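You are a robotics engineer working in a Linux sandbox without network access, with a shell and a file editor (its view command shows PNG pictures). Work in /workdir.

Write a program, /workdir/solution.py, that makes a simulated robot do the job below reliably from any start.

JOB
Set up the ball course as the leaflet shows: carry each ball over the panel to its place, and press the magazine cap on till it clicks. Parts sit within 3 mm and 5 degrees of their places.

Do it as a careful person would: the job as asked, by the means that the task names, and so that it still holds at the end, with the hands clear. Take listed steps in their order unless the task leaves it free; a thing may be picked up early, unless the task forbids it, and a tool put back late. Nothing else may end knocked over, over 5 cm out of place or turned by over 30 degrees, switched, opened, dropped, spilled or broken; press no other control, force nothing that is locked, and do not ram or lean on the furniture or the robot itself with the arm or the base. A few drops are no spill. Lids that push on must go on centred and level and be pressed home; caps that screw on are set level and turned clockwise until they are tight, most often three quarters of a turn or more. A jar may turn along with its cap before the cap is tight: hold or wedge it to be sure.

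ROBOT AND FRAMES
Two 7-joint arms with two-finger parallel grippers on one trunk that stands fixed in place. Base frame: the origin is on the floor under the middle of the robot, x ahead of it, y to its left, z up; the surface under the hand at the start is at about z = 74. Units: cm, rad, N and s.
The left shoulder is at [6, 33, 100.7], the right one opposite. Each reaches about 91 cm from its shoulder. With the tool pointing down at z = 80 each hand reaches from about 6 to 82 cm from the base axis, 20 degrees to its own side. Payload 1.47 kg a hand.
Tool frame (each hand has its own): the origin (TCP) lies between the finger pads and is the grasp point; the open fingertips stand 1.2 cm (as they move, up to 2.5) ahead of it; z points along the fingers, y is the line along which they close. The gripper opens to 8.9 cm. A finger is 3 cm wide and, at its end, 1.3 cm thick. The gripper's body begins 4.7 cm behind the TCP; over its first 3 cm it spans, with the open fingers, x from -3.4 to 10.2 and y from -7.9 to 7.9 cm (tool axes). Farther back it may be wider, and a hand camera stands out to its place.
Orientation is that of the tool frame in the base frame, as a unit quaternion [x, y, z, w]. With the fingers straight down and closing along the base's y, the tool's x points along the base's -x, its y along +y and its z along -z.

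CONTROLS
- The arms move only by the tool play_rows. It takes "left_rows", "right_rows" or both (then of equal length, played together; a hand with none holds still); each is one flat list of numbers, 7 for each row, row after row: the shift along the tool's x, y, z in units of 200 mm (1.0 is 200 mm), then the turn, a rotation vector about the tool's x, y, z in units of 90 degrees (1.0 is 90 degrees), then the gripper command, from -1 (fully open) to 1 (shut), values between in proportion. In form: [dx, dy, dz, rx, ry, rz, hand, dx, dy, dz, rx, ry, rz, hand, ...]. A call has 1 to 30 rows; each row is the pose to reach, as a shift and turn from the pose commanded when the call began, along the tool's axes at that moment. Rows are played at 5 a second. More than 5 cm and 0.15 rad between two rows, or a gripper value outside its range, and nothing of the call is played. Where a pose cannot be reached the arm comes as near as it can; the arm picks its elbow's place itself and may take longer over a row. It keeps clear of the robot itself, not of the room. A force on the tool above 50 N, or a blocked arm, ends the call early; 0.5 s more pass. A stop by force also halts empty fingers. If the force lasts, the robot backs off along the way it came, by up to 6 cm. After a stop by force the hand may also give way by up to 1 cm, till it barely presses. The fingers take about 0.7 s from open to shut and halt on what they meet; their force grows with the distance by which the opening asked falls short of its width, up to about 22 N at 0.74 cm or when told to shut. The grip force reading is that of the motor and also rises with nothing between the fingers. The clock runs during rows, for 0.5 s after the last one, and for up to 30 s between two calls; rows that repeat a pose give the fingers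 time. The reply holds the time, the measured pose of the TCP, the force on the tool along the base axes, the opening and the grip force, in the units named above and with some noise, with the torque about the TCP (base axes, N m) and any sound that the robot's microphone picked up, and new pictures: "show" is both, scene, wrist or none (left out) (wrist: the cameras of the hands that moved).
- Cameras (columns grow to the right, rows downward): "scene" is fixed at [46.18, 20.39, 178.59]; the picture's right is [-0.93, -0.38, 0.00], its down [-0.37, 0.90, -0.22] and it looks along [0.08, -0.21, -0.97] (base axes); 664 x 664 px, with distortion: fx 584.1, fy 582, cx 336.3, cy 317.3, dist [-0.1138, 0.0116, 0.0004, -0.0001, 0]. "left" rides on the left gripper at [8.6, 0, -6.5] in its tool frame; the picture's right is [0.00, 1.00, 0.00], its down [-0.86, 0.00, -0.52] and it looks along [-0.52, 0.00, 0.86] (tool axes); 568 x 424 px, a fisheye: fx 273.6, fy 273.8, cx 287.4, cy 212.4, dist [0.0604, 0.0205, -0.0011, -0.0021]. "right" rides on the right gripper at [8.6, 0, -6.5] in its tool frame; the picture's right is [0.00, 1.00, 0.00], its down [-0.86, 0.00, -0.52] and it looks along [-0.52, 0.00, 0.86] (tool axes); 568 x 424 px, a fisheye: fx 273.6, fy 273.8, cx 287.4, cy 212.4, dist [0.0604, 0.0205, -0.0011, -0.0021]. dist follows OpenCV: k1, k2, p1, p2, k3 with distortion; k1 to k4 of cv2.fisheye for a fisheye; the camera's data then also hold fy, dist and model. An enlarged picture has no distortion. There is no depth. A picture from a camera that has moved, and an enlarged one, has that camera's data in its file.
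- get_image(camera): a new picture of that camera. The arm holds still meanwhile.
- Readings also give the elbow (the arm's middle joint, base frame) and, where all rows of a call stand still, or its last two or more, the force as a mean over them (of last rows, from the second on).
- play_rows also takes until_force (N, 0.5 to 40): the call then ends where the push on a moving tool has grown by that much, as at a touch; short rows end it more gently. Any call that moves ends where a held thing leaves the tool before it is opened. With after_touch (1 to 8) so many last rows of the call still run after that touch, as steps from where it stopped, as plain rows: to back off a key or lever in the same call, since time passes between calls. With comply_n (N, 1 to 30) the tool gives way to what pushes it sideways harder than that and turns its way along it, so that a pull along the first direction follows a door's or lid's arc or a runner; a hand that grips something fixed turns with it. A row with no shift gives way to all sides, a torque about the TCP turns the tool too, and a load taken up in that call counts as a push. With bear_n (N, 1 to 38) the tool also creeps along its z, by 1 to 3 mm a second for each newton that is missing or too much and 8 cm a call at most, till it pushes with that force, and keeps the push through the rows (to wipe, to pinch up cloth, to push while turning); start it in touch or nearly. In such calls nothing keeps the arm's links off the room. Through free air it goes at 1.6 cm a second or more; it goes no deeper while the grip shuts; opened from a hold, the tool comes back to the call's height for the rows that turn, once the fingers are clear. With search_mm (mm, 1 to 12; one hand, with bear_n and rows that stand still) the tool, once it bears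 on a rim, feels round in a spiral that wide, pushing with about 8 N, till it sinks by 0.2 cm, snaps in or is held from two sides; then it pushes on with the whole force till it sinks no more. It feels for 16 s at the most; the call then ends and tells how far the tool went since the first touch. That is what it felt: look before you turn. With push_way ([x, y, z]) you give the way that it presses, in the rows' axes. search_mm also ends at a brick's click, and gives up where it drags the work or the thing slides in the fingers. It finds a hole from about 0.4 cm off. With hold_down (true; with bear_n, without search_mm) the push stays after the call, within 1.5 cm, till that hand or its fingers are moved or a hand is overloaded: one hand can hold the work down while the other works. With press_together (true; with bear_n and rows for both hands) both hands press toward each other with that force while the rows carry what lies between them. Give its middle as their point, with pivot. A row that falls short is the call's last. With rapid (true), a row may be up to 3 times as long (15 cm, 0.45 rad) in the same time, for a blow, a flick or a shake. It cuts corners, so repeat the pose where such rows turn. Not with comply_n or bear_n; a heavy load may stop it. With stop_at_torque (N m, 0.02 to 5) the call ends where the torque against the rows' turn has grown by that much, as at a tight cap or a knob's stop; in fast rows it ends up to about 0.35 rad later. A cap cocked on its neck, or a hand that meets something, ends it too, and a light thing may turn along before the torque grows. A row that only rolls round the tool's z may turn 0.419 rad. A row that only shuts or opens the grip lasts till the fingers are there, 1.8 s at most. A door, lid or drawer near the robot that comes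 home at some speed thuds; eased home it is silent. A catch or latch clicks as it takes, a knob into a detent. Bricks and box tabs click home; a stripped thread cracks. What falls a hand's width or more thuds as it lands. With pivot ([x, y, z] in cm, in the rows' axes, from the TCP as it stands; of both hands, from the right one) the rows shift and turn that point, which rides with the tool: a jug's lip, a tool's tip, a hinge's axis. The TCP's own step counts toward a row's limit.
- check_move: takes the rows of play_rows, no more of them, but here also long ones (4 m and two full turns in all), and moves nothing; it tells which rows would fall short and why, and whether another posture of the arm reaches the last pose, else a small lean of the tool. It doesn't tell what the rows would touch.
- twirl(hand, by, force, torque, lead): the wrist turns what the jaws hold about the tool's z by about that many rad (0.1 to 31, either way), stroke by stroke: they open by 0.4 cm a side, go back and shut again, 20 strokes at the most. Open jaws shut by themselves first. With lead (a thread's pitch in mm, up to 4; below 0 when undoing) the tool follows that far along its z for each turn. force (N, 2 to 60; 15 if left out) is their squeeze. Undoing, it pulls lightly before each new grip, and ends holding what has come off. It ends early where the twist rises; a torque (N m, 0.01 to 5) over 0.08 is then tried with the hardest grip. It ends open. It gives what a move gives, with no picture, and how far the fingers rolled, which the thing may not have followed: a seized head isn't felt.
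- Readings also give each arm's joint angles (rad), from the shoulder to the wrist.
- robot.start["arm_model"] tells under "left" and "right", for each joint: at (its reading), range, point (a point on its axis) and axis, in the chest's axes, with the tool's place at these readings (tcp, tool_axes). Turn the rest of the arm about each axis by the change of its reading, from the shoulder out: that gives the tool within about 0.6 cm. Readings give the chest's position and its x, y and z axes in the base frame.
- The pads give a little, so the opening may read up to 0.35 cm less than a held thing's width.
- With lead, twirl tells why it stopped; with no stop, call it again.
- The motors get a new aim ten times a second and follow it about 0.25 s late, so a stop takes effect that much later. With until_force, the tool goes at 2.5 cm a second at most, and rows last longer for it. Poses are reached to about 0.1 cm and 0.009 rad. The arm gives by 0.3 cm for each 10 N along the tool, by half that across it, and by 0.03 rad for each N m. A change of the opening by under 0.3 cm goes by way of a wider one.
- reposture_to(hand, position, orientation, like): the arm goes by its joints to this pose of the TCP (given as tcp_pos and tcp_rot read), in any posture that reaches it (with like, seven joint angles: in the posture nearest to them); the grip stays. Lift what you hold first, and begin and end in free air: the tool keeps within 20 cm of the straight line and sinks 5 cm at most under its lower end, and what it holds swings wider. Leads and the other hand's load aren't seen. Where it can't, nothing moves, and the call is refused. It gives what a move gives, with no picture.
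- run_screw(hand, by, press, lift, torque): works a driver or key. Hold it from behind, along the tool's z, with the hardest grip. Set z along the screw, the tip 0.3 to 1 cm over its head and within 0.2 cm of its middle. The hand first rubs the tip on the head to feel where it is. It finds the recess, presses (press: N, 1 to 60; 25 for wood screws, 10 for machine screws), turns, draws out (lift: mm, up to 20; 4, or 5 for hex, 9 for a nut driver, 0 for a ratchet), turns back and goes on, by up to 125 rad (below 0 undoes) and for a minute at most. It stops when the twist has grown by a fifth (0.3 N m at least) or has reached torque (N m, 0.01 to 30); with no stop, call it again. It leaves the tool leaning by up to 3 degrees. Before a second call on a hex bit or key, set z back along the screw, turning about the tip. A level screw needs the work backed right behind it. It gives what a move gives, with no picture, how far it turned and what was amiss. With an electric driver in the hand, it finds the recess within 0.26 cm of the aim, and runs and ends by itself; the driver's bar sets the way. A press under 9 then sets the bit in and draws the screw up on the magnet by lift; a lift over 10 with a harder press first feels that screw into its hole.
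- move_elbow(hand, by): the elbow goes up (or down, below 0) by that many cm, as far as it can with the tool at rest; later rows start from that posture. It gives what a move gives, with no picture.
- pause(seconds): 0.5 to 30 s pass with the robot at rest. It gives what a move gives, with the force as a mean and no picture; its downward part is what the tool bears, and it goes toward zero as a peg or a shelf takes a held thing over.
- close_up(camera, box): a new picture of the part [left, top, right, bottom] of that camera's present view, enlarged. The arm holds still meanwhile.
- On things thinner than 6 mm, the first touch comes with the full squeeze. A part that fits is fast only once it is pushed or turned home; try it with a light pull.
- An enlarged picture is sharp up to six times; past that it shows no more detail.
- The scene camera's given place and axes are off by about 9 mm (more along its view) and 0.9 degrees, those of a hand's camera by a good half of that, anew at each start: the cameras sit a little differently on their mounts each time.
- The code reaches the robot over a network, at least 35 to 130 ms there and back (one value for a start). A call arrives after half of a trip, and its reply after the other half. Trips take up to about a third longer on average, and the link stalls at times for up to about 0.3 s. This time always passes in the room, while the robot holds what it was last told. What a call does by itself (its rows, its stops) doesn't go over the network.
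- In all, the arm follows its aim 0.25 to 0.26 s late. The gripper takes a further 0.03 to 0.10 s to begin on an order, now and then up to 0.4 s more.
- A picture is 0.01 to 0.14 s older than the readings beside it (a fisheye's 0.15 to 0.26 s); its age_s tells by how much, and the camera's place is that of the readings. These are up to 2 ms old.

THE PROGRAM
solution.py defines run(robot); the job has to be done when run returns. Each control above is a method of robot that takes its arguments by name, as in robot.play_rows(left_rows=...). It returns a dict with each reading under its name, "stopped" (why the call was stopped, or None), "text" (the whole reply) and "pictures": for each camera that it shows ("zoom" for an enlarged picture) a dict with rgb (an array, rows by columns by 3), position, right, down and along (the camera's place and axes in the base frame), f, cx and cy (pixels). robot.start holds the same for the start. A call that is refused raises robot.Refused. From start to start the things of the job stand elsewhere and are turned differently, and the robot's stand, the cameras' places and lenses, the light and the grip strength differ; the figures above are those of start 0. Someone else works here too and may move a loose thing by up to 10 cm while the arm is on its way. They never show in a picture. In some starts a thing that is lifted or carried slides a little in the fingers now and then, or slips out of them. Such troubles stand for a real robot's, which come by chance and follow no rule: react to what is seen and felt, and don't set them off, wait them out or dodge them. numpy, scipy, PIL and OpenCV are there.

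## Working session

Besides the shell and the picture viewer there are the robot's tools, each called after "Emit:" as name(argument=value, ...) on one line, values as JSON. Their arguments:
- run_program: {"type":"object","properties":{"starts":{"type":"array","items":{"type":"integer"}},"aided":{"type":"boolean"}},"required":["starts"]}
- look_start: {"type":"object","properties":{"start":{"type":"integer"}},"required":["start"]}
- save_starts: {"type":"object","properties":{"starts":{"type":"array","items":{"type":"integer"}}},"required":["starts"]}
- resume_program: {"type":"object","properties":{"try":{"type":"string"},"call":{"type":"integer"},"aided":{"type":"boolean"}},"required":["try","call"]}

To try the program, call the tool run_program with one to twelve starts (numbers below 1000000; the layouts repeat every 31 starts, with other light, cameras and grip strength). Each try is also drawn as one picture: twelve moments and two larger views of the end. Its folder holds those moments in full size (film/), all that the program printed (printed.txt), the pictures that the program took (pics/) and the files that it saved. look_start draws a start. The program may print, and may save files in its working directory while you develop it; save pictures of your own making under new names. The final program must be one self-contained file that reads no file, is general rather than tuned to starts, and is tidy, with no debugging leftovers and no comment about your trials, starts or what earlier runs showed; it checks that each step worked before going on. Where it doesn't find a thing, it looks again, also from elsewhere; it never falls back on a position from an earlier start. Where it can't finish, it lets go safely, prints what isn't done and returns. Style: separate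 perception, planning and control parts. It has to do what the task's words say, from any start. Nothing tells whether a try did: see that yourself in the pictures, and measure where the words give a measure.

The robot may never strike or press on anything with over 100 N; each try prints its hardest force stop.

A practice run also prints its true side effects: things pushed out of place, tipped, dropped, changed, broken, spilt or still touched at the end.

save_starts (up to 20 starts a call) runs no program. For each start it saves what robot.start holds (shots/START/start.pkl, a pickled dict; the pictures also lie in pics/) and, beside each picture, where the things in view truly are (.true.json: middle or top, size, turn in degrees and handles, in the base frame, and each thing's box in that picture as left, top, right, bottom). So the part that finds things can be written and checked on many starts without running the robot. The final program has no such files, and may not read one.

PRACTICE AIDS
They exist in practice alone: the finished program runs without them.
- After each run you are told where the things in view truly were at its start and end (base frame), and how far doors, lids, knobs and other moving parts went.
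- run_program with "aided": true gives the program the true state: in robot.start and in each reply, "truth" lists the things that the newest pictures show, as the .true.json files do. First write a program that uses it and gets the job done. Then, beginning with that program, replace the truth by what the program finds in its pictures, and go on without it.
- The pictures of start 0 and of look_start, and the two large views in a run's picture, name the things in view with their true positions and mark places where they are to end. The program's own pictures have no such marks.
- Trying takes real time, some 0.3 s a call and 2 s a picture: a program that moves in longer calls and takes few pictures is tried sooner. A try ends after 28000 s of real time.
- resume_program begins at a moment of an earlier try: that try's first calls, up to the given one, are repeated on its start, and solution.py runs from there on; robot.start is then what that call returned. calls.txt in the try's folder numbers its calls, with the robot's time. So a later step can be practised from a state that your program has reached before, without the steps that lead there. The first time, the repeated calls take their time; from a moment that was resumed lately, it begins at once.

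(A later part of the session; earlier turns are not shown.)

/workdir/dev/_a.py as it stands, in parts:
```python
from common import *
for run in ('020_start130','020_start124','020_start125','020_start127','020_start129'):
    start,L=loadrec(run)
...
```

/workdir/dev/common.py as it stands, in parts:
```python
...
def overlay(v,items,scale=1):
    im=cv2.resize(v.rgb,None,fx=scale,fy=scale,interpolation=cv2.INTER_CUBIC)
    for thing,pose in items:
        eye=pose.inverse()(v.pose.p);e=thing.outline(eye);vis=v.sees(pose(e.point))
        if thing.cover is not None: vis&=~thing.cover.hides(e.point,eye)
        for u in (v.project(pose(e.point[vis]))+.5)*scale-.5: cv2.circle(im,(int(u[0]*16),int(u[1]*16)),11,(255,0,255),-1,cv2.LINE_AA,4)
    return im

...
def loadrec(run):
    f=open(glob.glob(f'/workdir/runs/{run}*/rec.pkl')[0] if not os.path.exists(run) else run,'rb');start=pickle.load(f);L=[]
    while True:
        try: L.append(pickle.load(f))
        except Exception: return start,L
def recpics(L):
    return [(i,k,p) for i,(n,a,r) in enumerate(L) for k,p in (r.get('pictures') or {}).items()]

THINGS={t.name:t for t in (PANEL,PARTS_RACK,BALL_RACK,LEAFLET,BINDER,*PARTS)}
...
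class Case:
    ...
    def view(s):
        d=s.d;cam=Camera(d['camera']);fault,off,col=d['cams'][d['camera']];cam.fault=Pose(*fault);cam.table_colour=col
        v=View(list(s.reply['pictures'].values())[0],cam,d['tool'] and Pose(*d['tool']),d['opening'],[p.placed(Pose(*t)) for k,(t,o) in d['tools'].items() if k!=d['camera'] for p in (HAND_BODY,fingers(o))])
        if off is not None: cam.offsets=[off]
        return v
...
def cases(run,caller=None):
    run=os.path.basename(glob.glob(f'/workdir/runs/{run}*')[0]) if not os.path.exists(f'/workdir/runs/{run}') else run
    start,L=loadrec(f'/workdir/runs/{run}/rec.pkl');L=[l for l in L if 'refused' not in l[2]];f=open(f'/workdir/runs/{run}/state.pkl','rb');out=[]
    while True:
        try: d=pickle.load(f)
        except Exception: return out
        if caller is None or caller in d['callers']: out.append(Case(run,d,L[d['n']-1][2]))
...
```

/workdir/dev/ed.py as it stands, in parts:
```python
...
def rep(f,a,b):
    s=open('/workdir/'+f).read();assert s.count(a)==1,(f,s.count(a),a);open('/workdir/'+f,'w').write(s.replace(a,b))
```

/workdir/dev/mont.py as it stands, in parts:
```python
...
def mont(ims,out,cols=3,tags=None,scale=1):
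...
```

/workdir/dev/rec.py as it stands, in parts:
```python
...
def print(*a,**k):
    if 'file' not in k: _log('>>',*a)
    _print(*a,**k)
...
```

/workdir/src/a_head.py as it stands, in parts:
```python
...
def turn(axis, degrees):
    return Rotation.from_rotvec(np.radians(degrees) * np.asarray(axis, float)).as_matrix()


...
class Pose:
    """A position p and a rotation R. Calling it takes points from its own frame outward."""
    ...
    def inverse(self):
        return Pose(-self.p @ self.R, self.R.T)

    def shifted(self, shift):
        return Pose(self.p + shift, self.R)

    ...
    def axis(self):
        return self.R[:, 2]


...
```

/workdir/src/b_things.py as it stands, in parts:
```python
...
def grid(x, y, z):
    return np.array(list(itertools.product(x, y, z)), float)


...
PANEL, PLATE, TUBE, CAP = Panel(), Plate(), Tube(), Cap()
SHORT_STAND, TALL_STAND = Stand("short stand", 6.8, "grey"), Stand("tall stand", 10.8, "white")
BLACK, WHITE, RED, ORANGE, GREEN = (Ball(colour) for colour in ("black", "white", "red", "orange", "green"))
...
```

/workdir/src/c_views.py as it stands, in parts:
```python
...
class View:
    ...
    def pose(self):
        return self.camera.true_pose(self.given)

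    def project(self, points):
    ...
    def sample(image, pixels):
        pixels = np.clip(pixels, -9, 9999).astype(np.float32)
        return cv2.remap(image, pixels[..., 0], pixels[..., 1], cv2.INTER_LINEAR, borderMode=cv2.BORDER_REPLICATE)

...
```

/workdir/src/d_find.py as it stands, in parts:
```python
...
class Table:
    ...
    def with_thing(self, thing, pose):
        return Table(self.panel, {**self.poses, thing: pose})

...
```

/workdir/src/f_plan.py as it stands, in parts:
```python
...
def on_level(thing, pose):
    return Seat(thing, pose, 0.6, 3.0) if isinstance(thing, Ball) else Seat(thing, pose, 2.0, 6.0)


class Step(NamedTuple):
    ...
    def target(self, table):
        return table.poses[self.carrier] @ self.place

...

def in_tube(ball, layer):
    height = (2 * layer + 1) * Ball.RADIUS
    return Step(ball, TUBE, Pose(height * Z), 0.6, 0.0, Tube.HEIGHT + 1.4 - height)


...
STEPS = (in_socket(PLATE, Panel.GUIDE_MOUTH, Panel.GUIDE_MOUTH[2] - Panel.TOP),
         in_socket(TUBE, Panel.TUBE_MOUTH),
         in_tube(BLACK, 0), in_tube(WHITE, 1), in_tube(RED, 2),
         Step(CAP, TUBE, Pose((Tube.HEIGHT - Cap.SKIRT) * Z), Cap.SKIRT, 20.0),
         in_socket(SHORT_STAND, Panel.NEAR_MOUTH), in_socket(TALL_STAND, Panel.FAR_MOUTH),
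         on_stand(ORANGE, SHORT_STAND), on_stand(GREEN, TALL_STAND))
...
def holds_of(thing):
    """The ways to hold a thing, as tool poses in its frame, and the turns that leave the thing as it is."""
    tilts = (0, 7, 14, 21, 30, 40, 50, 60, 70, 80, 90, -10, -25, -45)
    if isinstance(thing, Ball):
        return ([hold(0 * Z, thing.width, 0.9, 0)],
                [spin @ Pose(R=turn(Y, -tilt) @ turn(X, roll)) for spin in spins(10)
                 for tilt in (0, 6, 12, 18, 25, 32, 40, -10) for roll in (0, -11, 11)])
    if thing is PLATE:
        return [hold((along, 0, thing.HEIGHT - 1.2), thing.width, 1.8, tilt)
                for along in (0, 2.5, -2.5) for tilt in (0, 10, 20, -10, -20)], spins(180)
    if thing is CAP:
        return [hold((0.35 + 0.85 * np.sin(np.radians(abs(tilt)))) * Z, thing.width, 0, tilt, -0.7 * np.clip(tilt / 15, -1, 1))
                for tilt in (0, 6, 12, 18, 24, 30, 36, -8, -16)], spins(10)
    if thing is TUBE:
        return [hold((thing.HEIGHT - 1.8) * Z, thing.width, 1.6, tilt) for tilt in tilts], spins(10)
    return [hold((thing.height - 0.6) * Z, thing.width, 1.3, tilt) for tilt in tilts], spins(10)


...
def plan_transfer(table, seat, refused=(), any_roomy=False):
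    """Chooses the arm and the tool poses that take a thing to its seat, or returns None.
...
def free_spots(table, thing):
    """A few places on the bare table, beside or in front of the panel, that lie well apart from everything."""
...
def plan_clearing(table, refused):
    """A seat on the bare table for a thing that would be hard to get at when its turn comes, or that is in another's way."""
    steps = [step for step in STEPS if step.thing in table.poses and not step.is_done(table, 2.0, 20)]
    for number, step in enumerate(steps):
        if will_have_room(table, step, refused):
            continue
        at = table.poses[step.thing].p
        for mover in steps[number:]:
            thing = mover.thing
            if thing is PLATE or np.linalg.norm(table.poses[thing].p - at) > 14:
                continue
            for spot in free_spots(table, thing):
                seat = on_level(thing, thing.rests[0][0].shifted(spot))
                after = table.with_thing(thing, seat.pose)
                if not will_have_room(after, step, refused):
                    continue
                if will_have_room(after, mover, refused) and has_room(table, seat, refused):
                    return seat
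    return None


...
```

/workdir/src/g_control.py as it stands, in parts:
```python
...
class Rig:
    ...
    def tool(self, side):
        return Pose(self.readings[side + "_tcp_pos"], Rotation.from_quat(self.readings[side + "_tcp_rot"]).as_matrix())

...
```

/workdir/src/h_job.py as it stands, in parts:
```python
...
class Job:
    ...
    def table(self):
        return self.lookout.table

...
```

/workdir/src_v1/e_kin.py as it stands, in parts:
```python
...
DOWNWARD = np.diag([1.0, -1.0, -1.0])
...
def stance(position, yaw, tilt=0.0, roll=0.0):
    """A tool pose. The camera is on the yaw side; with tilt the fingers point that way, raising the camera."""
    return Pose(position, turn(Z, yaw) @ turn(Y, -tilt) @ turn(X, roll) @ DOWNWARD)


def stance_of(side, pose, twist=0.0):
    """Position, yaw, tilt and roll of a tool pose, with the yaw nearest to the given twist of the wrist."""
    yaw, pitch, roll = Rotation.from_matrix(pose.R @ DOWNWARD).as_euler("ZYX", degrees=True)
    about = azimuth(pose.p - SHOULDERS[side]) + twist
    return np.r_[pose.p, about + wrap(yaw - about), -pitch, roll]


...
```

```bash
cd /workdir; grep -H 'slipped out\|slid in' runs/01[3-9]_*/dev.log | cut -c1-150; cat src/d_find.py
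```

```text
runs/013_start95/dev.log: 30  55 >> Setback: the hurdle plate slipped out of the fingers.
runs/016_start108/dev.log:162 286 >> Setback: the short stand slipped out of the fingers.
runs/016_start108/dev.log:189 341 >> Setback: the short stand slid in the fingers.
runs/016_start108/dev.log:218 398 >> Setback: the short stand slid in the fingers.
runs/016_start120/dev.log: 56 108 >> Setback: the tube slipped out of the fingers.
runs/016_start120/dev.log: 84 166 >> Setback: the tube slipped out of the fingers.
runs/016_start121/dev.log: 64 129 >> Setback: the tube slipped out of the fingers.
runs/019_start108/dev.log:316 549 >> Setback: the short stand slipped out of the fingers.
runs/019_start115/dev.log: 67 144 >> Setback: the hurdle plate slipped out of the fingers.
runs/019_start97/dev.log: 54  94 >> Setback: the hurdle plate slid in the fingers.


HUES = {"red": (2, 14, 0.5), "orange": (27, 11, 0.55), "yellow": (48, 11, 0.35), "green": (136, 30, 0.4),
        "azure": (203, 12, 0.2), "blue": (224, 11, 0.38)}
COLOURS = (*HUES, "black", "white", "grey", "beige")


def colour_maps(view, panel):
    """For each pixel: how well it fits each colour, judged against the table's, and lastly whether it shows the room."""
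    if "colours" not in view.cache:
        points = panel(grid(np.arange(-20, 21, 1.5), np.arange(-45, 41, 1.5), [0]))
        points = points[PANEL.solids.placed(panel).distance(points) > 2]
        points = points[view.sees(points)]
        if len(points) > 250 or view.camera.table_colour is None:
            view.camera.table_colour = np.median(view.sample(view.smooth, view.project(points)[None])[0], axis=0)
        hue, saturation, value = cv2.split(cv2.cvtColor(view.smooth / np.float32(view.camera.table_colour), cv2.COLOR_RGB2HSV))
        bright = min(1.2, 240 / view.camera.table_colour.max())
        lit, neutral = ramp(value, 0.2, 0.35), 1 - ramp(saturation, 0.15, 0.3)
        maps = [(1 - ramp(abs(wrap(hue - middle)), 0.6 * width, 1.2 * width)) * ramp(saturation, 0.6 * least, 1.2 * least) * lit
                for middle, width, least in HUES.values()]
        maps += [1 - ramp(value, 0.3, 0.45), ramp(value, 0.3 + 0.7 * bright - 0.08, bright + 0.03) * neutral,
                 ramp(value, 0.3, 0.45) * (1 - ramp(value, 0.8, 0.95)) * neutral,
                 (1 - ramp(abs(hue - 42), 15, 30)) * ramp(saturation, 0.04, 0.1) * neutral * ramp(value, 0.4, 0.55) * (1 - ramp(value, 1.0, 1.1))]
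        room = view.room_mask()
        view.cache["colours"] = (255 * np.stack([*maps, np.ones_like(hue)], -1) * room[..., None]).astype(np.uint8)
    return view.cache["colours"]


def colours_at(views, panel, points):
    """The mean fit of each colour at the points, over the views that show them."""
    total = np.zeros((*points.shape[:-1], len(COLOURS) + 1), np.float32)
    for view in views:
        u, v = np.moveaxis(np.clip(view.project(points).round(), 0, view.size - 1).astype(int), -1, 0)
        total += colour_maps(view, panel)[v, u]
    return total[..., :-1] / np.maximum(total[..., -1:], 255 * min(2, len(views)))


class Sighting(NamedTuple):
    pose: Pose
    edges: float
    colours: float

    @property
    def score(self):
        return self.edges * max(self.colours, 0.1) ** 0.5

    @property
    def plausible(self):
        """Good enough where the thing is expected."""
        return self.edges > 0.45 or self.edges > 0.25 and self.colours > 0.6

    @property
    def sure(self):
        """Good enough where it is not."""
        return any(self.edges > edges and self.colours > colours for edges, colours in ((0.5, 0.25), (0.4, 0.5), (0.25, 0.7)))


class Table:
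    """Where everything was last seen. A thing in a hand, or one that is lost, has no entry."""

    def __init__(self, panel, poses=()):
        self.panel, self.poses = panel, {PANEL: panel, **dict(poses)}

    def solids(self, without=()):
        return join(thing.solids.placed(pose) for thing, pose in self.poses.items() if thing not in without)

    def with_thing(self, thing, pose):
        return Table(self.panel, {**self.poses, thing: pose})

    def levels(self, point):
        """The heights above the table at which a part may rest there: several near a rack's edge or if a rack is not known."""
        levels = [0.0]
        for carrier in (PANEL, PARTS_RACK, BALL_RACK):
            half = carrier.BASE.half[0]
            outside = (abs(self.poses[carrier].inverse()(point)) - half)[:2].max() if carrier in self.poses else 0.0
            if outside < -1.0:
                return [2 * half[2]]
            if outside < 1.0:
                levels.append(2 * half[2])
        return levels

    def crowded(self, thing, pose):
        """Tells whether the thing would stick deep in another one."""
        return self.solids(without=[thing]).distance(pose(thing.solids.centre)).min() < -0.1

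    def shows(self, thing, view):
        """Tells whether enough of the thing's edges would be in the view to miss it there."""
        pose = self.poses[thing]
        edges = visible_edges(thing, pose, view, self.solids(without=[thing, TUBE]))[0]
        return len(edges.point) > 0.6 * len(thing.outline(pose.inverse()(view.pose.p)).point)

    def examine(self, thing, guesses, views, slack, spread=ON_LEVEL, axes=(X, Y), reaches=None):
        """Fits the thing near the best of some poses, and tells how well its edges and colours show there."""
        blockers = self.solids(without=[thing, TUBE])
        trials = [slide_to_edges(thing, pose, views, blockers, slack, axes) for pose in guesses]
        reaches = reaches or (thing.reaches if all(view.plain for view in views) else (0.15, 0.12, 0.1, 0.08))
        pose, edges = fit(thing, max(trials, key=lambda trial: trial[0])[1], views, spread, reaches, blockers)
        colours = sum(weight * colours_at(views, self.panel, pose(points))[:, COLOURS.index(colour)].mean()
                      for colour, weight, points in thing.marks)
        return Sighting(pose, float(edges), float(colours))

    def examine_held(self, thing, grip, views):
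        """Like examine, for a thing between the fingers of the first view's hand.

        It may have slid along the pads and swung about their middle.
        """
        tool, pads = views[0].tool, Pose(tip_reach(thing.width) / 2 * Z)
        spread = Spread((0.5, 0.05, 0.5), (0.4, 4, 0.4), tool.R)
        kept = self.examine(thing, [tool @ grip], views, 0, spread)
        swings = (0,) if isinstance(thing, Ball) else (0, -3, 3, -6, 6, -10, 10, -14, 14, -19, 19, -25, 25)
        guesses = [tool @ pads @ Pose(R=turn(Y, swing)) @ pads.inverse() @ grip for swing in swings]
        slid = self.examine(thing, guesses, views, 1.3, spread, tool.R.T[::2])
        if max(kept.edges, slid.edges) < 0.65:
            farther = [guess.shifted(way * tool.axis) for guess in guesses for way in (-2.4, 2.4)]
            slid = max(slid, self.examine(thing, farther, views, 1.3, spread, tool.R.T[::2]), key=lambda sighting: sighting.edges)
        return slid if slid.edges > max(kept.edges + 0.1, 0.4) else kept

    def colour_of(self, view, points):
        """Tells black and red from a ball that is neither."""
        fits = dict(zip(COLOURS, colours_at([view], self.panel, points).mean(0)))
        return "red" if fits["red"] > 0.4 else "black" if fits["black"] > 0.5 else "white"


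def propped(thing, pose):
    """Poses like that of a lying thing, but with one of its ends resting on something."""
    if abs(pose.axis[2]) > 0.7:
        return []
    middle, hinge, lowest = Pose(pose(thing.middle)), unit(np.cross(pose.axis, Z)), thing.solids.placed(pose).bounds()[0][2]
    poses = [middle @ Pose(R=turn(hinge, pitch)) @ middle.inverse() @ pose for pitch in range(-40, 41, 8)]
    return [p.shifted((lowest - thing.solids.placed(p).bounds()[0][2]) * Z) for p in poses]


class Search:
    """Seeks things in a patch of the table: first by their colours, level by level, then by their edges."""
    STEP = 0.5

    def __init__(self, table, views, middle, half):
        self.table, self.views, self.layers = table, views, {}
        x, y = (m + np.arange(-h, h + 0.01, self.STEP) for m, h in zip(middle, half))
        self.floor = grid(x, y, [TABLE]).reshape(len(x), len(y), 3)
        self.on_panel = self.covered_by(PANEL.BASE.placed(table.panel))

    def covered_by(self, solids):
        return solids.distance(self.floor.reshape(-1, 3) + 0.25 * Z).reshape(self.floor.shape[:2]) < 0

    def open_floor(self):
        """Where a part can lie: in front of the wall, and not in the leaflet or the binder."""
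        free = self.floor[..., 0] < 95
        for thing in {LEAFLET, BINDER} & set(self.table.poses):
            free &= ~self.covered_by(box(*np.transpose(thing.solids.bounds())).placed(self.table.poses[thing]))
        return free

    def layer(self, height):
        level = round(max(height, 0) / self.STEP)
        if level not in self.layers:
            colours = colours_at(self.views, self.table.panel, self.floor + level * self.STEP * Z)
            self.layers[level] = np.ascontiguousarray(np.moveaxis(colours, -1, 0))
        return self.layers[level]

    def colour_score(self, thing, rest):
        total, (rows, columns) = np.zeros(self.floor.shape[:2], np.float32), self.floor.shape[:2]
        for colour, weight, points in thing.marks:
            for x, y, z in rest(points):
                i, j = round(x / self.STEP), round(y / self.STEP)
                source = self.layer(z)[COLOURS.index(colour), max(i, 0):max(rows + i, 0), max(j, 0):max(columns + j, 0)]
                total[max(-i, 0):, max(-j, 0):][:source.shape[0], :source.shape[1]] += weight / len(points) * source
        return total

    def guesses(self, thing, rests):
        """For a few places where the colours speak for the thing, the poses among these rests that suit them best."""
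        scores = np.array([self.colour_score(thing, rest) * ~self.on_panel for rest in rests])
        if thing in PARTS and self.on_panel.any():
            scores += [self.colour_score(thing, rest.shifted(Panel.TOP * Z)) * self.on_panel for rest in rests]
        best, places = scores.max(0) * (self.open_floor() if thing in PARTS else 1), []
        tops = np.argwhere((best >= cv2.dilate(best, np.ones((9, 9)))) & (best > max(0.1, 0.3 * best.max())))
        for i, j in sorted(tops, key=lambda at: -best[tuple(at)])[:30]:
            window = np.s_[max(i - 4, 0):i + 5, max(j - 4, 0):j + 5]
            nearby, floor = scores[(..., *window)].reshape(len(rests), -1), self.floor[window].reshape(-1, 3)
            poses = [rests[k].shifted(floor[nearby[k].argmax()]) for k in np.argsort(-nearby.max(1))[:thing.trials]]
            if thing in PARTS:
                poses = [pose.shifted(level * Z) for pose in poses for level in self.table.levels(pose(thing.middle))]
            if len(places) < 5 and not all(self.table.crowded(thing, pose) for pose in poses):
                places.append(poses)
        return places

    def sight(self, thing, poses):
        """Fits the thing near the best of the poses. With views enough, a part may also lean or sit a little higher."""
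        level = self.table.examine(thing, poses, self.views, 2.42 if len(poses) < 6 else 1.54)
        if thing not in PARTS or len(self.views) < 3 or level.edges < 0.15:
            return level
        guesses = [level.pose, *propped(thing, level.pose)]
        free = self.table.examine(thing, guesses, self.views, 0.66, FREE, reaches=(0.9, 0.6, *thing.reaches))
        rise = thing.solids.placed(free.pose).bounds()[0][2] - thing.solids.placed(level.pose).bounds()[0][2]
        return free if free.edges > level.edges + 0.1 and -0.3 < rise < 1.0 else level

    def find(self, thing, hints=()):
        """The thing's pose, or None where it does not show well enough. Hints are poses to try first."""
        best = None
        seeds = (poses for rests in thing.rests for poses in self.guesses(thing, rests))
        for poses in itertools.chain(([hint] for hint in hints), seeds):
            sighting = self.sight(thing, poses)
            if sighting.sure and (best is None or sighting.score > best.score):
                best = sighting
            if best and best.edges > 0.6 and best.colours > 0.35:
                break
        return best and best.pose
```

```bash
cd /workdir; grep -h 'TRUE slide' runs/019_*/dev.log | awk '{print $5,$6}' | sort | uniq -c; for r in 019_start115 019_start97 016_start120 016_start121; do echo == $r; grep -n -B7 -A3 'slipped out\|slid in' runs/$r/dev.log | grep -v ' ex ' | cut -c1-170 | head -14; done; cat dev/track.py
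```

```text
      5 black ball
      3 cap [
      1 cap [-0.4
      1 cap [-1.
      1 cap [-1.2
      1 green ball
      3 hurdle plate
      1 orange ball
      2 short stand
      1 white ball
== 019_start115
72- 66 141   grip [0.12 0.   8.06] [-0.1  0.   0.2] [ 0.  5. -0.] open 0.58
73- 67 144    call play_rows None stopped in row 9 (right hand): the held thing left the tool; the commanded pose is now the
74- 67 144    TRUE slide hurdle plate [ -0.9 -26.7  91. ] tilt 0 at [35.7, 10.4, 79.0] open 0.0
75: 67 144 >> Setback: the hurdle plate slipped out of the fingers.
== 019_start97
60- 53  94    TRUE slide hurdle plate [-0.5  0.3 23.2] tilt 0 at [45.5, -1.0, 79.6] open 0.61
63- 54  94   grip [-1.76  0.   10.12] [-4.7  0.  22.8] [ -0. -51.  -0.] open 0.61
64: 54  94 >> Setback: the hurdle plate slid in the fingers.
65- 54  94   over [-1.3 -1.3  5.5] F [-0.7 -0.5 -0.8]
66- 55  96    call play_rows None stopped in row 3 (right hand): the force on the tool changed by as much as was asked; the 
== 016_start120
68- 55 106   grip [-0.06 -0.06 11.15] [-0.2 -0.6 -0.2] [ 2. -1.  0.] open 4.67
69- 56 108    call play_rows None stopped in row 7 (left hand): the held thing left the tool; the commanded pose is now the 
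70- 56 108    TRUE slide tube [ -8.7 -37.3 149.9] tilt 0 at [55.9, 28.0, 80.1] open 0.0
71: 56 108 >> Setback: the tube slipped out of the fingers.
--
106- 83 163   grip [ 0.   -0.04 11.01] [-0.7 -0.4 -0.2] [ 1. -6. -0.] open 4.63
107- 84 166    call play_rows None stopped in row 12 (left hand): the held thing left the tool; the commanded pose is now the
108- 84 166    TRUE slide tube [-296.3 -217.7  140.4] tilt 90 at [34.9, 47.0, 76.4] open 0.0
109: 84 166 >> Setback: the tube slipped out of the fingers.
110- 87 170    call play_rows thud, thud 
== 016_start121
71- 63 126   grip [-0.05 -0.11 11.08] [-0.1 -1.1  0. ] [ 5. -1.  0.] open 4.65
72- 64 129    call play_rows None stopped in row 8 (left hand): the held thing left the tool; the commanded pose is now the 
73- 64 129    TRUE slide tube [ 17.9 -49.5 149.6] tilt 0 at [61.4, 21.2, 80.1] open 0.01
74: 64 129 >> Setback: the tube slipped out of the fingers.
"""track.py run from to side thing: hand poses, forces and the true place of a thing"""
from common import *
run,a,b,s,th=sys.argv[1],int(sys.argv[2]),int(sys.argv[3]),sys.argv[4],sys.argv[5]
start,L=loadrec(run);L=[l for l in L if 'refused' not in l[2]];old=None
for n in range(a,b+1):
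    name,k,r=L[n-1]
    T=[(t['centre'],t['tilt']) for t in r.get('truth',[]) if th in t['name']]
    if s+'_tcp_pos' not in r or name!='play_rows' or s+'_rows' not in k:
        if T!=old: print(n,name,T)
        old=T;continue
    P=Pose(r[s+'_tcp_pos'],Rotation.from_quat(r[s+'_tcp_rot']).as_matrix())
    print(n,len(k[s+'_rows'])//7,stance_of(s,P).round(1),'o',r[s+'_opening'],'F',r[s+'_ft_force'],'elb',np.round(r[s+'_elbow']),r.get('heard') or '',T if T!=old else '');old=T
```

```bash
cd /workdir/dev; cat ed.py; cat > _e.py <<'E'
from ed import *
rep(K,'turn(Z, yaw) @ turn(Y, -tilt) @ turn(X, roll) @ DOWNWARD)','turn(Z, yaw) @ turn(X, roll) @ turn(Y, -tilt) @ DOWNWARD)')
rep(K,'yaw, pitch, roll = Rotation.from_matrix(pose.R @ DOWNWARD).as_euler("ZYX", degrees=True)','yaw, roll, pitch = Rotation.from_matrix(pose.R @ DOWNWARD).as_euler("ZXY", degrees=True)')
rep(F,'80, 90, -10, -25, -45)','80, 90, -10, -25, -45, -60, -75, -90)')
rep(F,'''            for spot in free_spots(table, thing):
                seat = on_level(thing, thing.rests[0][0].shifted(spot))
''','''            rests = thing.rests[0][:1] + ([] if is_upright(thing, table.poses[thing]) else thing.rests[-1][::6])
            for rest, spot in itertools.product(rests, free_spots(table, thing)):
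                seat = on_level(thing, rest.shifted(spot))
''')
rep(F,'''def in_tube(ball''','''def is_upright(thing, pose):
    return isinstance(thing, Ball) or pose.axis[2] > 0.9


def in_tube(ball''')
E
python3 _e.py; cat > t17.py <<'E'
from common import *
for run,n,name in (('020_start124',270,'short stand'),('020_start124',340,'tall stand'),('020_start125',260,'short stand'),('020_start127',294,'tall stand'),('020_start129',340,'tall stand'),('020_start130',236,'short stand')):
    c=[c for c in cases(run) if c.n>n and name in c.d['poses']][0];tab=c.table;th=THINGS[name]
    step=[s for s in STEPS if s.thing is th][0]
    for s in STEPS[:STEPS.index(step)]: tab=tab.with_thing(s.thing,s.target(tab))
    t=time.time();p=plan_transfer(tab,step.seat(tab))
    P=tab.poses[th]
    print(run,name,P.p,P.axis,'direct',p and (p.side,round(p.cost,1),round(p.pick.gap,2),stance_of(p.side,p.pick.tool).round(),stance_of(p.side,p.place.tool).round()),round(time.time()-t,1))
    t=time.time();s=plan_clearing(tab,[])
    if s:
        p=plan_transfer(tab,s);print('    clear',s.thing,s.pose.p,s.pose.axis,(p.side,round(p.cost,1),round(p.pick.gap,2),stance_of(p.side,p.pick.tool).round(),stance_of(p.side,p.place.tool).round()),round(time.time()-t,1))
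        tab=tab.with_thing(s.thing,s.pose);p=plan_transfer(tab,step.seat(tab));print('    then',p and (p.side,round(p.cost,1),round(p.pick.gap,2),stance_of(p.side,p.pick.tool).round(),stance_of(p.side,p.place.tool).round()))
    else: print('    no clearing',round(time.time()-t,1))
E
python3 t17.py
```

```text
def sub(f,a,b):
    f='/workdir/'+f;s=open(f).read();assert a in s,(f,a);open(f,'w').write(s.replace(a,b,1))
def between(f,a,b,new):
    """replaces from a up to (not including) b"""
    f='/workdir/'+f;s=open(f).read();i=s.index(a);j=s.index(b,i+1) if b else len(s);open(f,'w').write(s[:i]+new+s[j:])
B,C,D,K,F,G,H=('src/%s.py'%n for n in ('b_things','c_views','d_find','e_kin','f_plan','g_control','h_job'))
def rep(f,a,b):
    s=open('/workdir/'+f).read();assert s.count(a)==1,(f,s.count(a),a);open('/workdir/'+f,'w').write(s.replace(a,b))
020_start124 short stand [57.52  7.48 77.77] [ 0.97 -0.12  0.23] direct None 0.4
    no clearing 16.8
020_start124 tall stand [70.62 24.76 74.78] [ 0.77 -0.62  0.14] direct None 0.1
    clear tall stand [71.52 30.02 73.99] [0. 0. 1.] ('left', np.float64(5.9), np.float64(0.77), array([ 78.,  18.,  77., -38.,   8.,  10.]), array([70., 30., 84.,  0., 90.,  0.])) 0.3
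    then ('left', np.float64(1.5), np.float64(2.0), array([71., 30., 85., -0., 30.,  0.]), array([ 69., -11.,  89., -30.,  30.,  -0.]))
020_start125 short stand [ 60.46 -10.35  77.77] [-0.86  0.47  0.23] direct None 1.8
    no clearing 52.7
020_start127 tall stand [46.43 19.67 74.78] [-0.15 -0.98  0.14] direct None 1.6
    no clearing 53.6
020_start129 tall stand [ 69.59 -11.34  74.78] [ 0.18 -0.97  0.14] direct None 0.4
    no clearing 22.7
020_start130 short stand [58.86 -4.4  74.77] [ 0.92 -0.33  0.23] direct ('left', np.float64(2.6), np.float64(0.69), array([ 64.,  -6.,  77., -20.,  13.,  -0.]), array([ 45., -11.,  84., -10.,  90.,  -0.])) 0.2
    no clearing 0.5
```

```bash
cd /workdir/dev; cat > _a.py <<'E'
from common import *
ims=[]
for run,n in (('020_start124',270),('020_start125',260),('020_start127',294),('020_start129',340)):
    start,L=loadrec(run);L=[l for l in L if 'refused' not in l[2]]
    i,k,p=[x for x in recpics(L) if x[1]=='scene' and x[0]>=n-3][0]
    ims.append(np.ascontiguousarray(p['rgb'][60:520,100:600]))
mont(ims,'/workdir/v/a.png',2,None,1.3)
E
python3 _a.py
```

```text
(no output)
```

View /workdir/v/a.png

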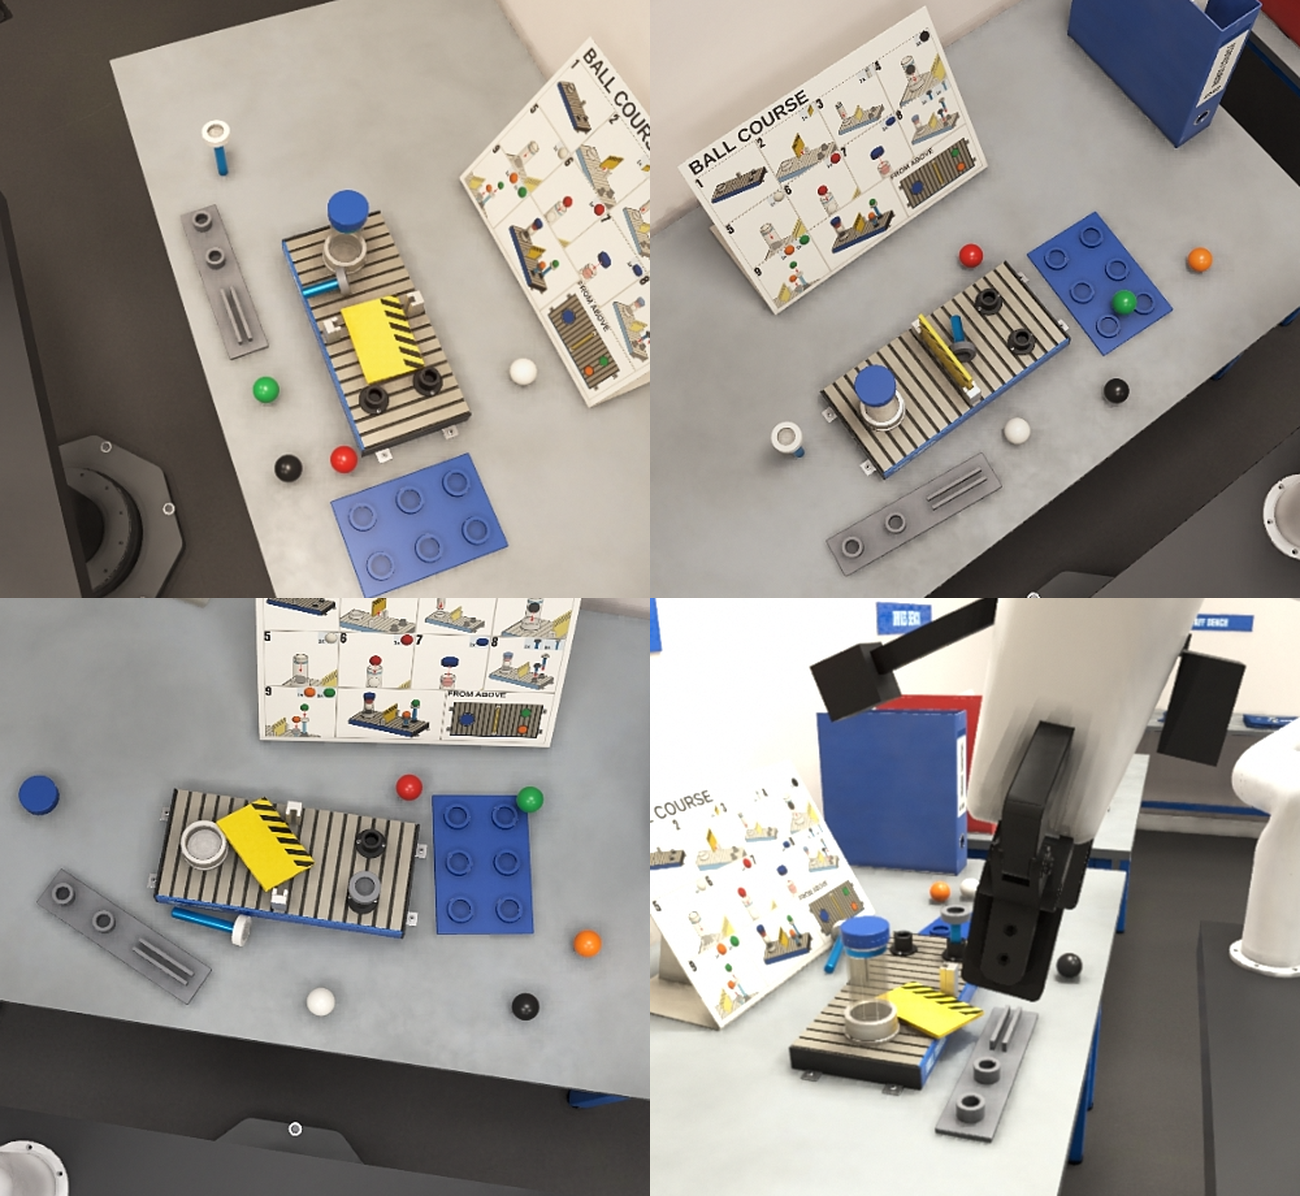

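```bash
cd /workdir; grep -n '\.width' src/*.py dev/rec.py | cut -c1-170; cat src/c_views.py
```

```text
src/d_find.py:107:        tool, pads = views[0].tool, Pose(tip_reach(thing.width) / 2 * Z)
src/f_plan.py:101:        return ([hold(0 * Z, thing.width, 0.9, 0)],
src/f_plan.py:105:        return [hold((along, 0, thing.HEIGHT - 1.2), thing.width, 1.8, tilt)
src/f_plan.py:108:        return [hold((0.35 + 0.85 * np.sin(np.radians(abs(tilt)))) * Z, thing.width, 0, tilt, -0.7 * np.clip(tilt / 15, -1, 1))
src/f_plan.py:111:        return [hold((thing.HEIGHT - 1.8) * Z, thing.width, 1.6, tilt) for tilt in tilts], spins(10)
src/f_plan.py:112:    return [hold((thing.height - 0.6) * Z, thing.width, 1.3, tilt) for tilt in tilts], spins(10)
src/f_plan.py:211:        pick = stop(side, start, way, 4.0, [(0, thing.width + 2.4), (0.8, thing.width + 1.2)], bound, lopsided)
src/f_plan.py:212:        place = pick and stop(side, seat.pose, way, seat.depth + 2, [(0, thing.width + 1.5)], bound - pick.cost)
src/f_plan.py:268:    arm = join([join([HAND_BODY, fingers(seat.thing.width)]).placed(holder), forearm(other(side), holder)])
src/h_job.py:174:        return self.thing is not None and abs(self.rig.opening(self.side) - self.thing.width + 0.1) < 0.4
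src/h_job.py:282:        body = [HAND_BODY, fingers(self.thing.width), self.thing.solids.placed(self.grip)]

# ======================================================================================
# Perception
# ======================================================================================

class Camera:
    """What is learnt about one camera: how it sits on its mount, and how its data differ from the arm's."""

    def __init__(self, name):
        self.name = name
        self.fault = Pose()
        self.offsets = []
        self.table_colour = None

    def note(self, given, tool):
        expected = tool @ CAMERA_MOUNT
        self.offsets.append(np.r_[expected.p - given.p, rotvec(expected.R @ given.R.T)])

    def true_pose(self, given):
        if self.offsets:
            offset = np.mean(self.offsets, axis=0)
            given = Pose(given.p + offset[:3], from_rotvec(offset[3:]) @ given.R)
        return given @ self.fault


class View:
    """A picture with its camera. A hand's view also knows where its own fingers and the other hand were."""

    def __init__(self, picture, camera, tool=None, opening=OPEN, other_hand=()):
        self.camera, self.lens, self.rgb = camera, picture, picture["rgb"]
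        axes = np.column_stack([picture["right"], picture["down"], picture["along"]])
        self.given = Pose(picture["position"], Rotation.from_matrix(axes).as_matrix())
        self.smooth = cv2.GaussianBlur(self.rgb.astype(np.float32), (0, 0), 0.7)
        self.f, self.size = picture["f"], np.array(self.rgb.shape[1::-1])
        self.tool, self.opening, self.plain = tool, opening, picture.get("dist") is not None
        self.hand = None
        if tool is not None:
            camera.note(self.given, tool)
            self.hand = join([fingers(opening), box((-3, 3), (-8.7, 8.7), (-9, -4.7))]).placed(tool)
            self.screens = join([self.hand, *other_hand])
        self.cache = {}

    @property
    def pose(self):
        return self.camera.true_pose(self.given)

    def project(self, points):
        local = self.pose.inverse()(points)
        x, y, z = local[..., 0], local[..., 1], local[..., 2]
        k = self.lens.get("dist")
        if k is not None and self.lens["model"] == "fisheye":
            r = np.hypot(x, y) + 1e-9
            t = np.arctan2(r, z)
            scale = np.where(t < 1.25, t * np.polyval([*k[3::-1], 1], t * t), 9.0) / r
            u, v = x * scale, y * scale
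        else:
            u, v = x / np.maximum(z, 1e-3), y / np.maximum(z, 1e-3)
            if k is not None:
                r2 = np.minimum(u * u + v * v, 2.0)
                scale = np.polyval([k[4], k[1], k[0], 1], r2)
                u, v = (u * scale + 2 * k[2] * u * v + k[3] * (r2 + 2 * u * u),
                        v * scale + 2 * k[3] * u * v + k[2] * (r2 + 2 * v * v))
        return np.stack([self.lens["cx"] + self.f * u, self.lens["cy"] + self.lens.get("fy", self.f) * v], -1)

    def framed(self, pixels, margin=3):
        return ((pixels > margin) & (pixels < self.size - 1 - margin)).all(-1)

    def sees(self, points):
        seen = self.framed(self.project(points))
        return seen if self.hand is None else seen & ~self.screens.hides(points, self.pose.p, grow=0.12)

    def room_mask(self):
        """1 where the picture shows the room, 0 on its border, its dark corners and the hand's own fingers."""
        mask = np.zeros(self.rgb.shape[:2], np.uint8)
        mask[1:-1, 1:-1] = 1
        if self.lens.get("model") == "fisheye":
            rows, columns = np.indices(mask.shape)
            mask[np.hypot(columns - self.lens["cx"], rows - self.lens["cy"]) > 1.1 * self.f] = 0
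        if self.hand is not None:
            for i in range(len(self.hand.centre)):
                pixels = self.project(Solids(*(field[i:i + 1] for field in self.hand)).skin(2.0))
                cv2.fillConvexPoly(mask, cv2.convexHull(np.clip(pixels, -3000, 3000).astype(np.int32)), 0)
        return cv2.erode(mask, np.ones((5, 5)))

    def slopes(self, blur):
        """The picture's change along its rows and its columns, over about that many pixels, without soft shading."""
        blur = max(1, round(blur))
        if blur not in self.cache:
            soft = cv2.GaussianBlur(self.smooth, (0, 0), 0.8 * blur) - cv2.GaussianBlur(self.smooth, (0, 0), 3 * blur)
            self.cache[blur] = [cv2.Sobel(soft, -1, *order, scale=blur / 8) for order in ((1, 0), (0, 1))]
        return self.cache[blur]

    def scale_at(self, point):
        """Pixels for each cm."""
        return self.f / np.linalg.norm(point - self.pose.p)

    @staticmethod
    def sample(image, pixels):
        pixels = np.clip(pixels, -9, 9999).astype(np.float32)
        return cv2.remap(image, pixels[..., 0], pixels[..., 1], cv2.INTER_LINEAR, borderMode=cv2.BORDER_REPLICATE)

    def plan_view(self, frame, half, per_cm):
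        """The picture's brightness laid out on the xy plane of a frame, and where that plane is in the picture."""
        x, y = (np.arange(-round(h * per_cm), round(h * per_cm) + 1) / per_cm for h in half)
        pixels = self.project(frame(np.stack(np.meshgrid(x, y, [0], indexing="ij"), -1)[:, :, 0]))
        blur = max(0.3, 0.4 * self.scale_at(frame.p) / per_cm)
        return self.sample(cv2.GaussianBlur(self.smooth.mean(-1), (0, 0), blur), pixels), self.framed(pixels)


class Matches(NamedTuple):
    """Edge points of a model (in its own frame) and the picture's edges that were found for them."""
    view: View
    point: np.ndarray
    pixel: np.ndarray
    normal: np.ndarray
    tolerance: float
    sought: int


def visible_edges(thing, pose, view, blockers=None):
    """The thing's edge points that the view shows, with their pixels and the edges' normals there."""
    eye = pose.inverse()(view.pose.p)
    edges = thing.outline(eye)
    edges = edges.where(view.sees(pose(edges.point)))
    if thing.cover is not None:
        edges = edges.where(~thing.cover.hides(edges.point, eye))
    if blockers is not None:
        edges = edges.where(~blockers.hides(pose(edges.point), view.pose.p))
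    pixel, ahead, outside = (view.project(pose(edges.point + 0.01 * step)) for step in (0, edges.tangent, edges.outward))
    normal = unit(ahead - pixel)[:, ::-1] * [1, -1]
    return edges, pixel, normal * np.where(((outside - pixel) * normal).sum(1) < 0, -1, 1)[:, None]


def slide_to_edges(thing, pose, views, blockers, slack, axes=(X, Y)):
    """Shifts the pose along two axes, by up to `slack` cm, till the pictures' edges lie best on the thing's.

    Returns how strong they are there, and the pose.
    """
    step = np.clip(3 / min(view.scale_at(pose.p) for view in views), 0.08, 0.22)
    steps = step * np.arange(-round(slack / step), round(slack / step) + 1)
    shifts = np.array(list(itertools.product(steps, steps))) @ np.array(axes)
    votes, voters = -1e-6 * np.linalg.norm(shifts, axis=1), 20
    for view in views:
        edges, pixel, normal = visible_edges(thing, pose, view, blockers)
        if len(pixel):
            few = slice(None, None, 1 + len(pixel) // 70)
            pixels = view.project(pose(edges.point[few])[:, None] + shifts)
            du, dv = (view.sample(slope, pixels) for slope in view.slopes(0.64 * step * view.scale_at(pose.p)))
            nu, nv, change = normal[few, 0, None, None], normal[few, 1, None, None], edges.change[few, None]
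            across, along = nu * du + nv * dv, nu * dv - nv * du
            strength = np.where(change.any(-1), (across * change).sum(-1) - abs((along * change).sum(-1)),
                                np.linalg.norm(across, axis=-1) - np.linalg.norm(along, axis=-1))
            votes, voters = votes + np.tanh(np.maximum(strength, 0) / 5).sum(0), voters + len(strength)
    return votes.max() / voters, pose.shifted(shifts[votes.argmax()])


def match_edges(thing, pose, view, reach, blockers=None):
    """Seeks each visible edge point of the thing in the picture, up to `reach` cm across its edge."""
    edges, pixel, normal = visible_edges(thing, pose, view, blockers)
    if not len(pixel):
        return Matches(view, edges.point, pixel, normal, 1.0, 0)
    span, along = max(2, round(reach * view.scale_at(pose.p))), normal[:, ::-1] * [1, -1]
    steps = np.arange(-span - 5, span + 5.1, 0.5)
    across = pixel[:, None] + steps[:, None] * normal[:, None]
    before, middle, after = (view.sample(view.smooth, across + s * along[:, None]) for s in (-1.5, 0, 1.5))
    profile = (before + middle + after) / 3
    slope, steps = profile[:, 2:] - profile[:, :-2], steps[1:-1]
    signed = np.einsum("nsc,nc->ns", slope, edges.change)
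    strength = np.where(edges.change.any(1)[:, None], np.maximum(signed, 0), np.linalg.norm(slope, axis=-1))
    crosswise = np.linalg.norm(after - before, axis=-1)[:, 1:-1] / 3

    inner = strength[:, 1:-1]
    peak = (inner >= strength[:, :-2]) & (inner > strength[:, 2:]) & (abs(steps[1:-1]) <= span)
    peak &= inner > np.maximum(3, 1.3 * cv2.blur(strength, (21, 1))[:, 1:-1])
    peak &= crosswise[:, 1:-1] < 0.6 * np.linalg.norm(slope, axis=-1)[:, 1:-1]
    merit = peak * np.sqrt(inner) * np.exp(-(steps[1:-1] / span) ** 2)
    best, row = merit.argmax(1) + 1, np.arange(len(pixel))
    a, b, c = (strength[row, best + i] for i in (-1, 0, 1))
    shift = steps[best] + 0.25 * (a - c) / np.minimum(a - 2 * b + c, -1e-6)
    found = peak.any(1)
    return Matches(view, edges.point[found], (pixel + shift[:, None] * normal)[found], normal[found],
                   max(0.5, span / 5), len(pixel))


def edge_errors(matches, pose):
    return ((matches.view.project(pose(matches.point)) - matches.pixel) * matches.normal).sum(1)


class Spread(NamedTuple):
    """How far a pose may be off: cm along and degrees about three axes."""
    shift: tuple
    swing: tuple
    axes: np.ndarray = np.eye(3)

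    def stiffness(self):
        return block_diag(*(self.axes / np.square(reach) @ self.axes.T for reach in (self.shift, np.radians(self.swing))))


ON_LEVEL = Spread((1, 1, 0.001), (0.01, 0.01, 10))
STANDING = Spread((1, 1, 0.01), (0.25, 0.25, 10))
FREE = Spread((1, 1, 1), (5, 5, 5))
ON_MOUNT = Spread((0.7, 0.7, 0.7), (0.9, 0.9, 0.9))


def adjust(all_matches, pose, stiffness, cameras=(), rounds=4):
    """Moves the pose, and the given cameras on their mounts, till the matched edges meet."""
    start, count = pose, 6 * (1 + len(cameras))
    stiffness = block_diag(stiffness, *[ON_MOUNT.stiffness()] * len(cameras))
    for _ in range(rounds):
        moved = [np.r_[pose.p - start.p, rotvec(pose.R @ start.R.T)]]
        moved += [np.r_[c.fault.p, rotvec(c.fault.R)] for c in cameras]
        normal_matrix, gradient = stiffness, stiffness @ np.concatenate(moved)
        for m in all_matches:
            points, eye = pose(m.point), m.view.pose
            pixels = m.view.project(points + 0.01 * np.vstack([np.zeros(3), np.eye(3)])[:, None])
            error = ((pixels[0] - m.pixel) * m.normal).sum(1) / m.tolerance
            pull = ((pixels[1:] - pixels[0]) * m.normal).sum(-1).T / (0.01 * m.tolerance)
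            jacobian = np.zeros((len(points), count))
            jacobian[:, :6] = np.hstack([pull, np.cross(points - pose.p, pull)])
            if m.view.camera in cameras:
                i = 6 + 6 * cameras.index(m.view.camera)
                jacobian[:, i:i + 6] = -np.hstack([pull @ eye.R, np.cross(points - eye.p, pull) @ eye.R])
            weighted = jacobian.T / (1 + error ** 2)
            normal_matrix, gradient = normal_matrix + weighted @ jacobian, gradient + weighted @ error
        step = -np.linalg.solve(normal_matrix, gradient).reshape(-1, 6)
        pose = Pose(pose.p + step[0, :3], from_rotvec(step[0, 3:]) @ pose.R)
        for camera, s in zip(cameras, step[1:]):
            camera.fault = camera.fault @ Pose(s[:3], from_rotvec(s[3:]))
    return pose


def fit(thing, pose, views, spread=FREE, reaches=(0.5, 0.3, 0.15, 0.08), blockers=None):
    """Refines a pose on the thing's edges. Returns it with the share of the edge points that it explains."""
    spin = pose.R[:, thing.round_about]
    stiffness = spread.stiffness() + block_diag(np.zeros((3, 3)), 1e6 * spin @ spin.T)
    for reach in reaches:
        matches = [match_edges(thing, pose, view, reach, blockers) for view in views]
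        pose = adjust(matches, pose, stiffness)
    tolerance = 0.04 if len(views) == 1 else 0.07
    explained = sum((abs(edge_errors(m, pose)) < max(1.0, tolerance * m.view.scale_at(pose.p))).sum() for m in matches)
    return pose, explained / max(sum(m.sought for m in matches), 25)


def rough_panel(views):
    """Finds the panel to within a few cm by its stripes. Returns its pose and the share of it that shows stripes."""
    per_cm, best = 3, (None, 0.0)
    for yaw in range(-40, 41, 8):
        frame = Pose((55, 0, TABLE + Panel.TOP), turn(Z, yaw))
        stripes = 0
        for view in views:
            grey, framed = view.plan_view(frame, (40, 55), per_cm)
            grey = np.log(grey + 10)
            wave = (grey - cv2.blur(grey, (2 * per_cm, 1))) * np.exp(1j * np.pi * np.arange(grey.shape[1]) / per_cm)
            energy = np.hypot(*(cv2.GaussianBlur(part, (0, 0), 1.5 * per_cm) for part in (wave.real, wave.imag)))
            stripes = np.maximum(stripes, ramp(energy, 0.03, 0.12) * framed)
        share = cv2.blur(stripes, (34 * per_cm + 1, 16 * per_cm + 1))
        i, j = np.unravel_index(share.argmax(), share.shape)
        if share[i, j] > best[1]:
            best = Pose(frame((i / per_cm - 40, j / per_cm - 55, -Panel.TOP)), frame.R), float(share[i, j])
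    return best


def panel_in_view(view, guess):
    """The panel's pose as one uncalibrated view shows it, and how well the edges fit."""
    per_cm, slack, best = 5, 7, (-1.0, guess)
    x, y = np.meshgrid(*(np.arange(-h * per_cm, h * per_cm + 1) / per_cm for h in (10, 20)), indexing="ij")
    template = cv2.GaussianBlur(PANEL.brightness(x, y).astype(np.float32), (0, 0), 1.2)
    for yaw in np.arange(-9, 9.1, 1.5):
        frame = Pose(guess((0, 0, Panel.TOP)), guess.R @ turn(Z, yaw))
        grey, _ = view.plan_view(frame, (10 + slack, 20 + slack), per_cm)
        _, score, _, (j, i) = cv2.minMaxLoc(cv2.matchTemplate(grey, template, cv2.TM_CCOEFF_NORMED))
        if score > best[0]:
            best = score, Pose(frame((i / per_cm - slack, j / per_cm - slack, -Panel.TOP)), frame.R)
    trials = [fit(PANEL, best[1] @ Pose(slip * Y), [view], Spread((1, 1, 1), (1, 1, 3)), (0.6, 0.4, 0.25, 0.15, 0.08))
              for slip in (0, -2, 2)]
    return max(trials, key=lambda trial: trial[1])


def calibrate(views, guess):
    """Finds the panel's pose and each camera's place on its mount from views of the panel.

    Returns the pose and the views that agree with it.
    """
    matches = []
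    for view in views:
        pose, share = panel_in_view(view, guess)
        if share > 0.45:
            matches.append(match_edges(PANEL, pose, view, 0.08))
    cameras = list({m.view.camera: None for m in matches})
    pose, stiffness = guess, ON_LEVEL._replace(shift=(5, 5, 0.001)).stiffness()
    for tolerance in (30, 8, 2):
        pose = adjust([m._replace(tolerance=tolerance) for m in matches], pose, stiffness, cameras)
    pose = adjust([match_edges(PANEL, pose, m.view, 0.08) for m in matches], pose, stiffness, cameras)
    return pose, [m.view for m in matches if np.median(abs(edge_errors(m, pose))) < 1.0]
```

```bash
cd /workdir/dev; cat > _a.py <<'E'
from common import *
ims=[]
for c in cases('020_start125','measure_grip')[:4]:
    ims.append(overlay(c.view,[(PLATE,c.view.tool@c.grip)] if c.d['camera']==c.side else []))
mont(ims,'/workdir/v/a.png',4,None,0.7)
# stripes
c=[c for c in cases('020_start125','measure_grip') if c.d['camera']!=c.side][0]
pose=Pose(*c.d['tools'][c.side][0])@c.grip;v=c.view
s=np.sign(pose.inverse()(v.pose.p)[1])
for z in np.arange(5,8.6,0.25):
    print(z,v.sample(v.smooth,v.project(pose(grid(np.arange(-5.8,5.8,.1),[.3*s],[z])))[None])[0][:,0].__lt__(90).mean().round(2),end='; ')
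E
python3 _a.py
```

```text
5.0 0.0; 5.25 0.03; 5.5 0.27; 5.75 0.29; 6.0 0.31; 6.25 0.65; 6.5 0.66; 6.75 0.67; 7.0 0.67; 7.25 0.68; 7.5 0.68; 7.75 0.67; 8.0 0.66; 8.25 0.65; 8.5 0.65; 
```

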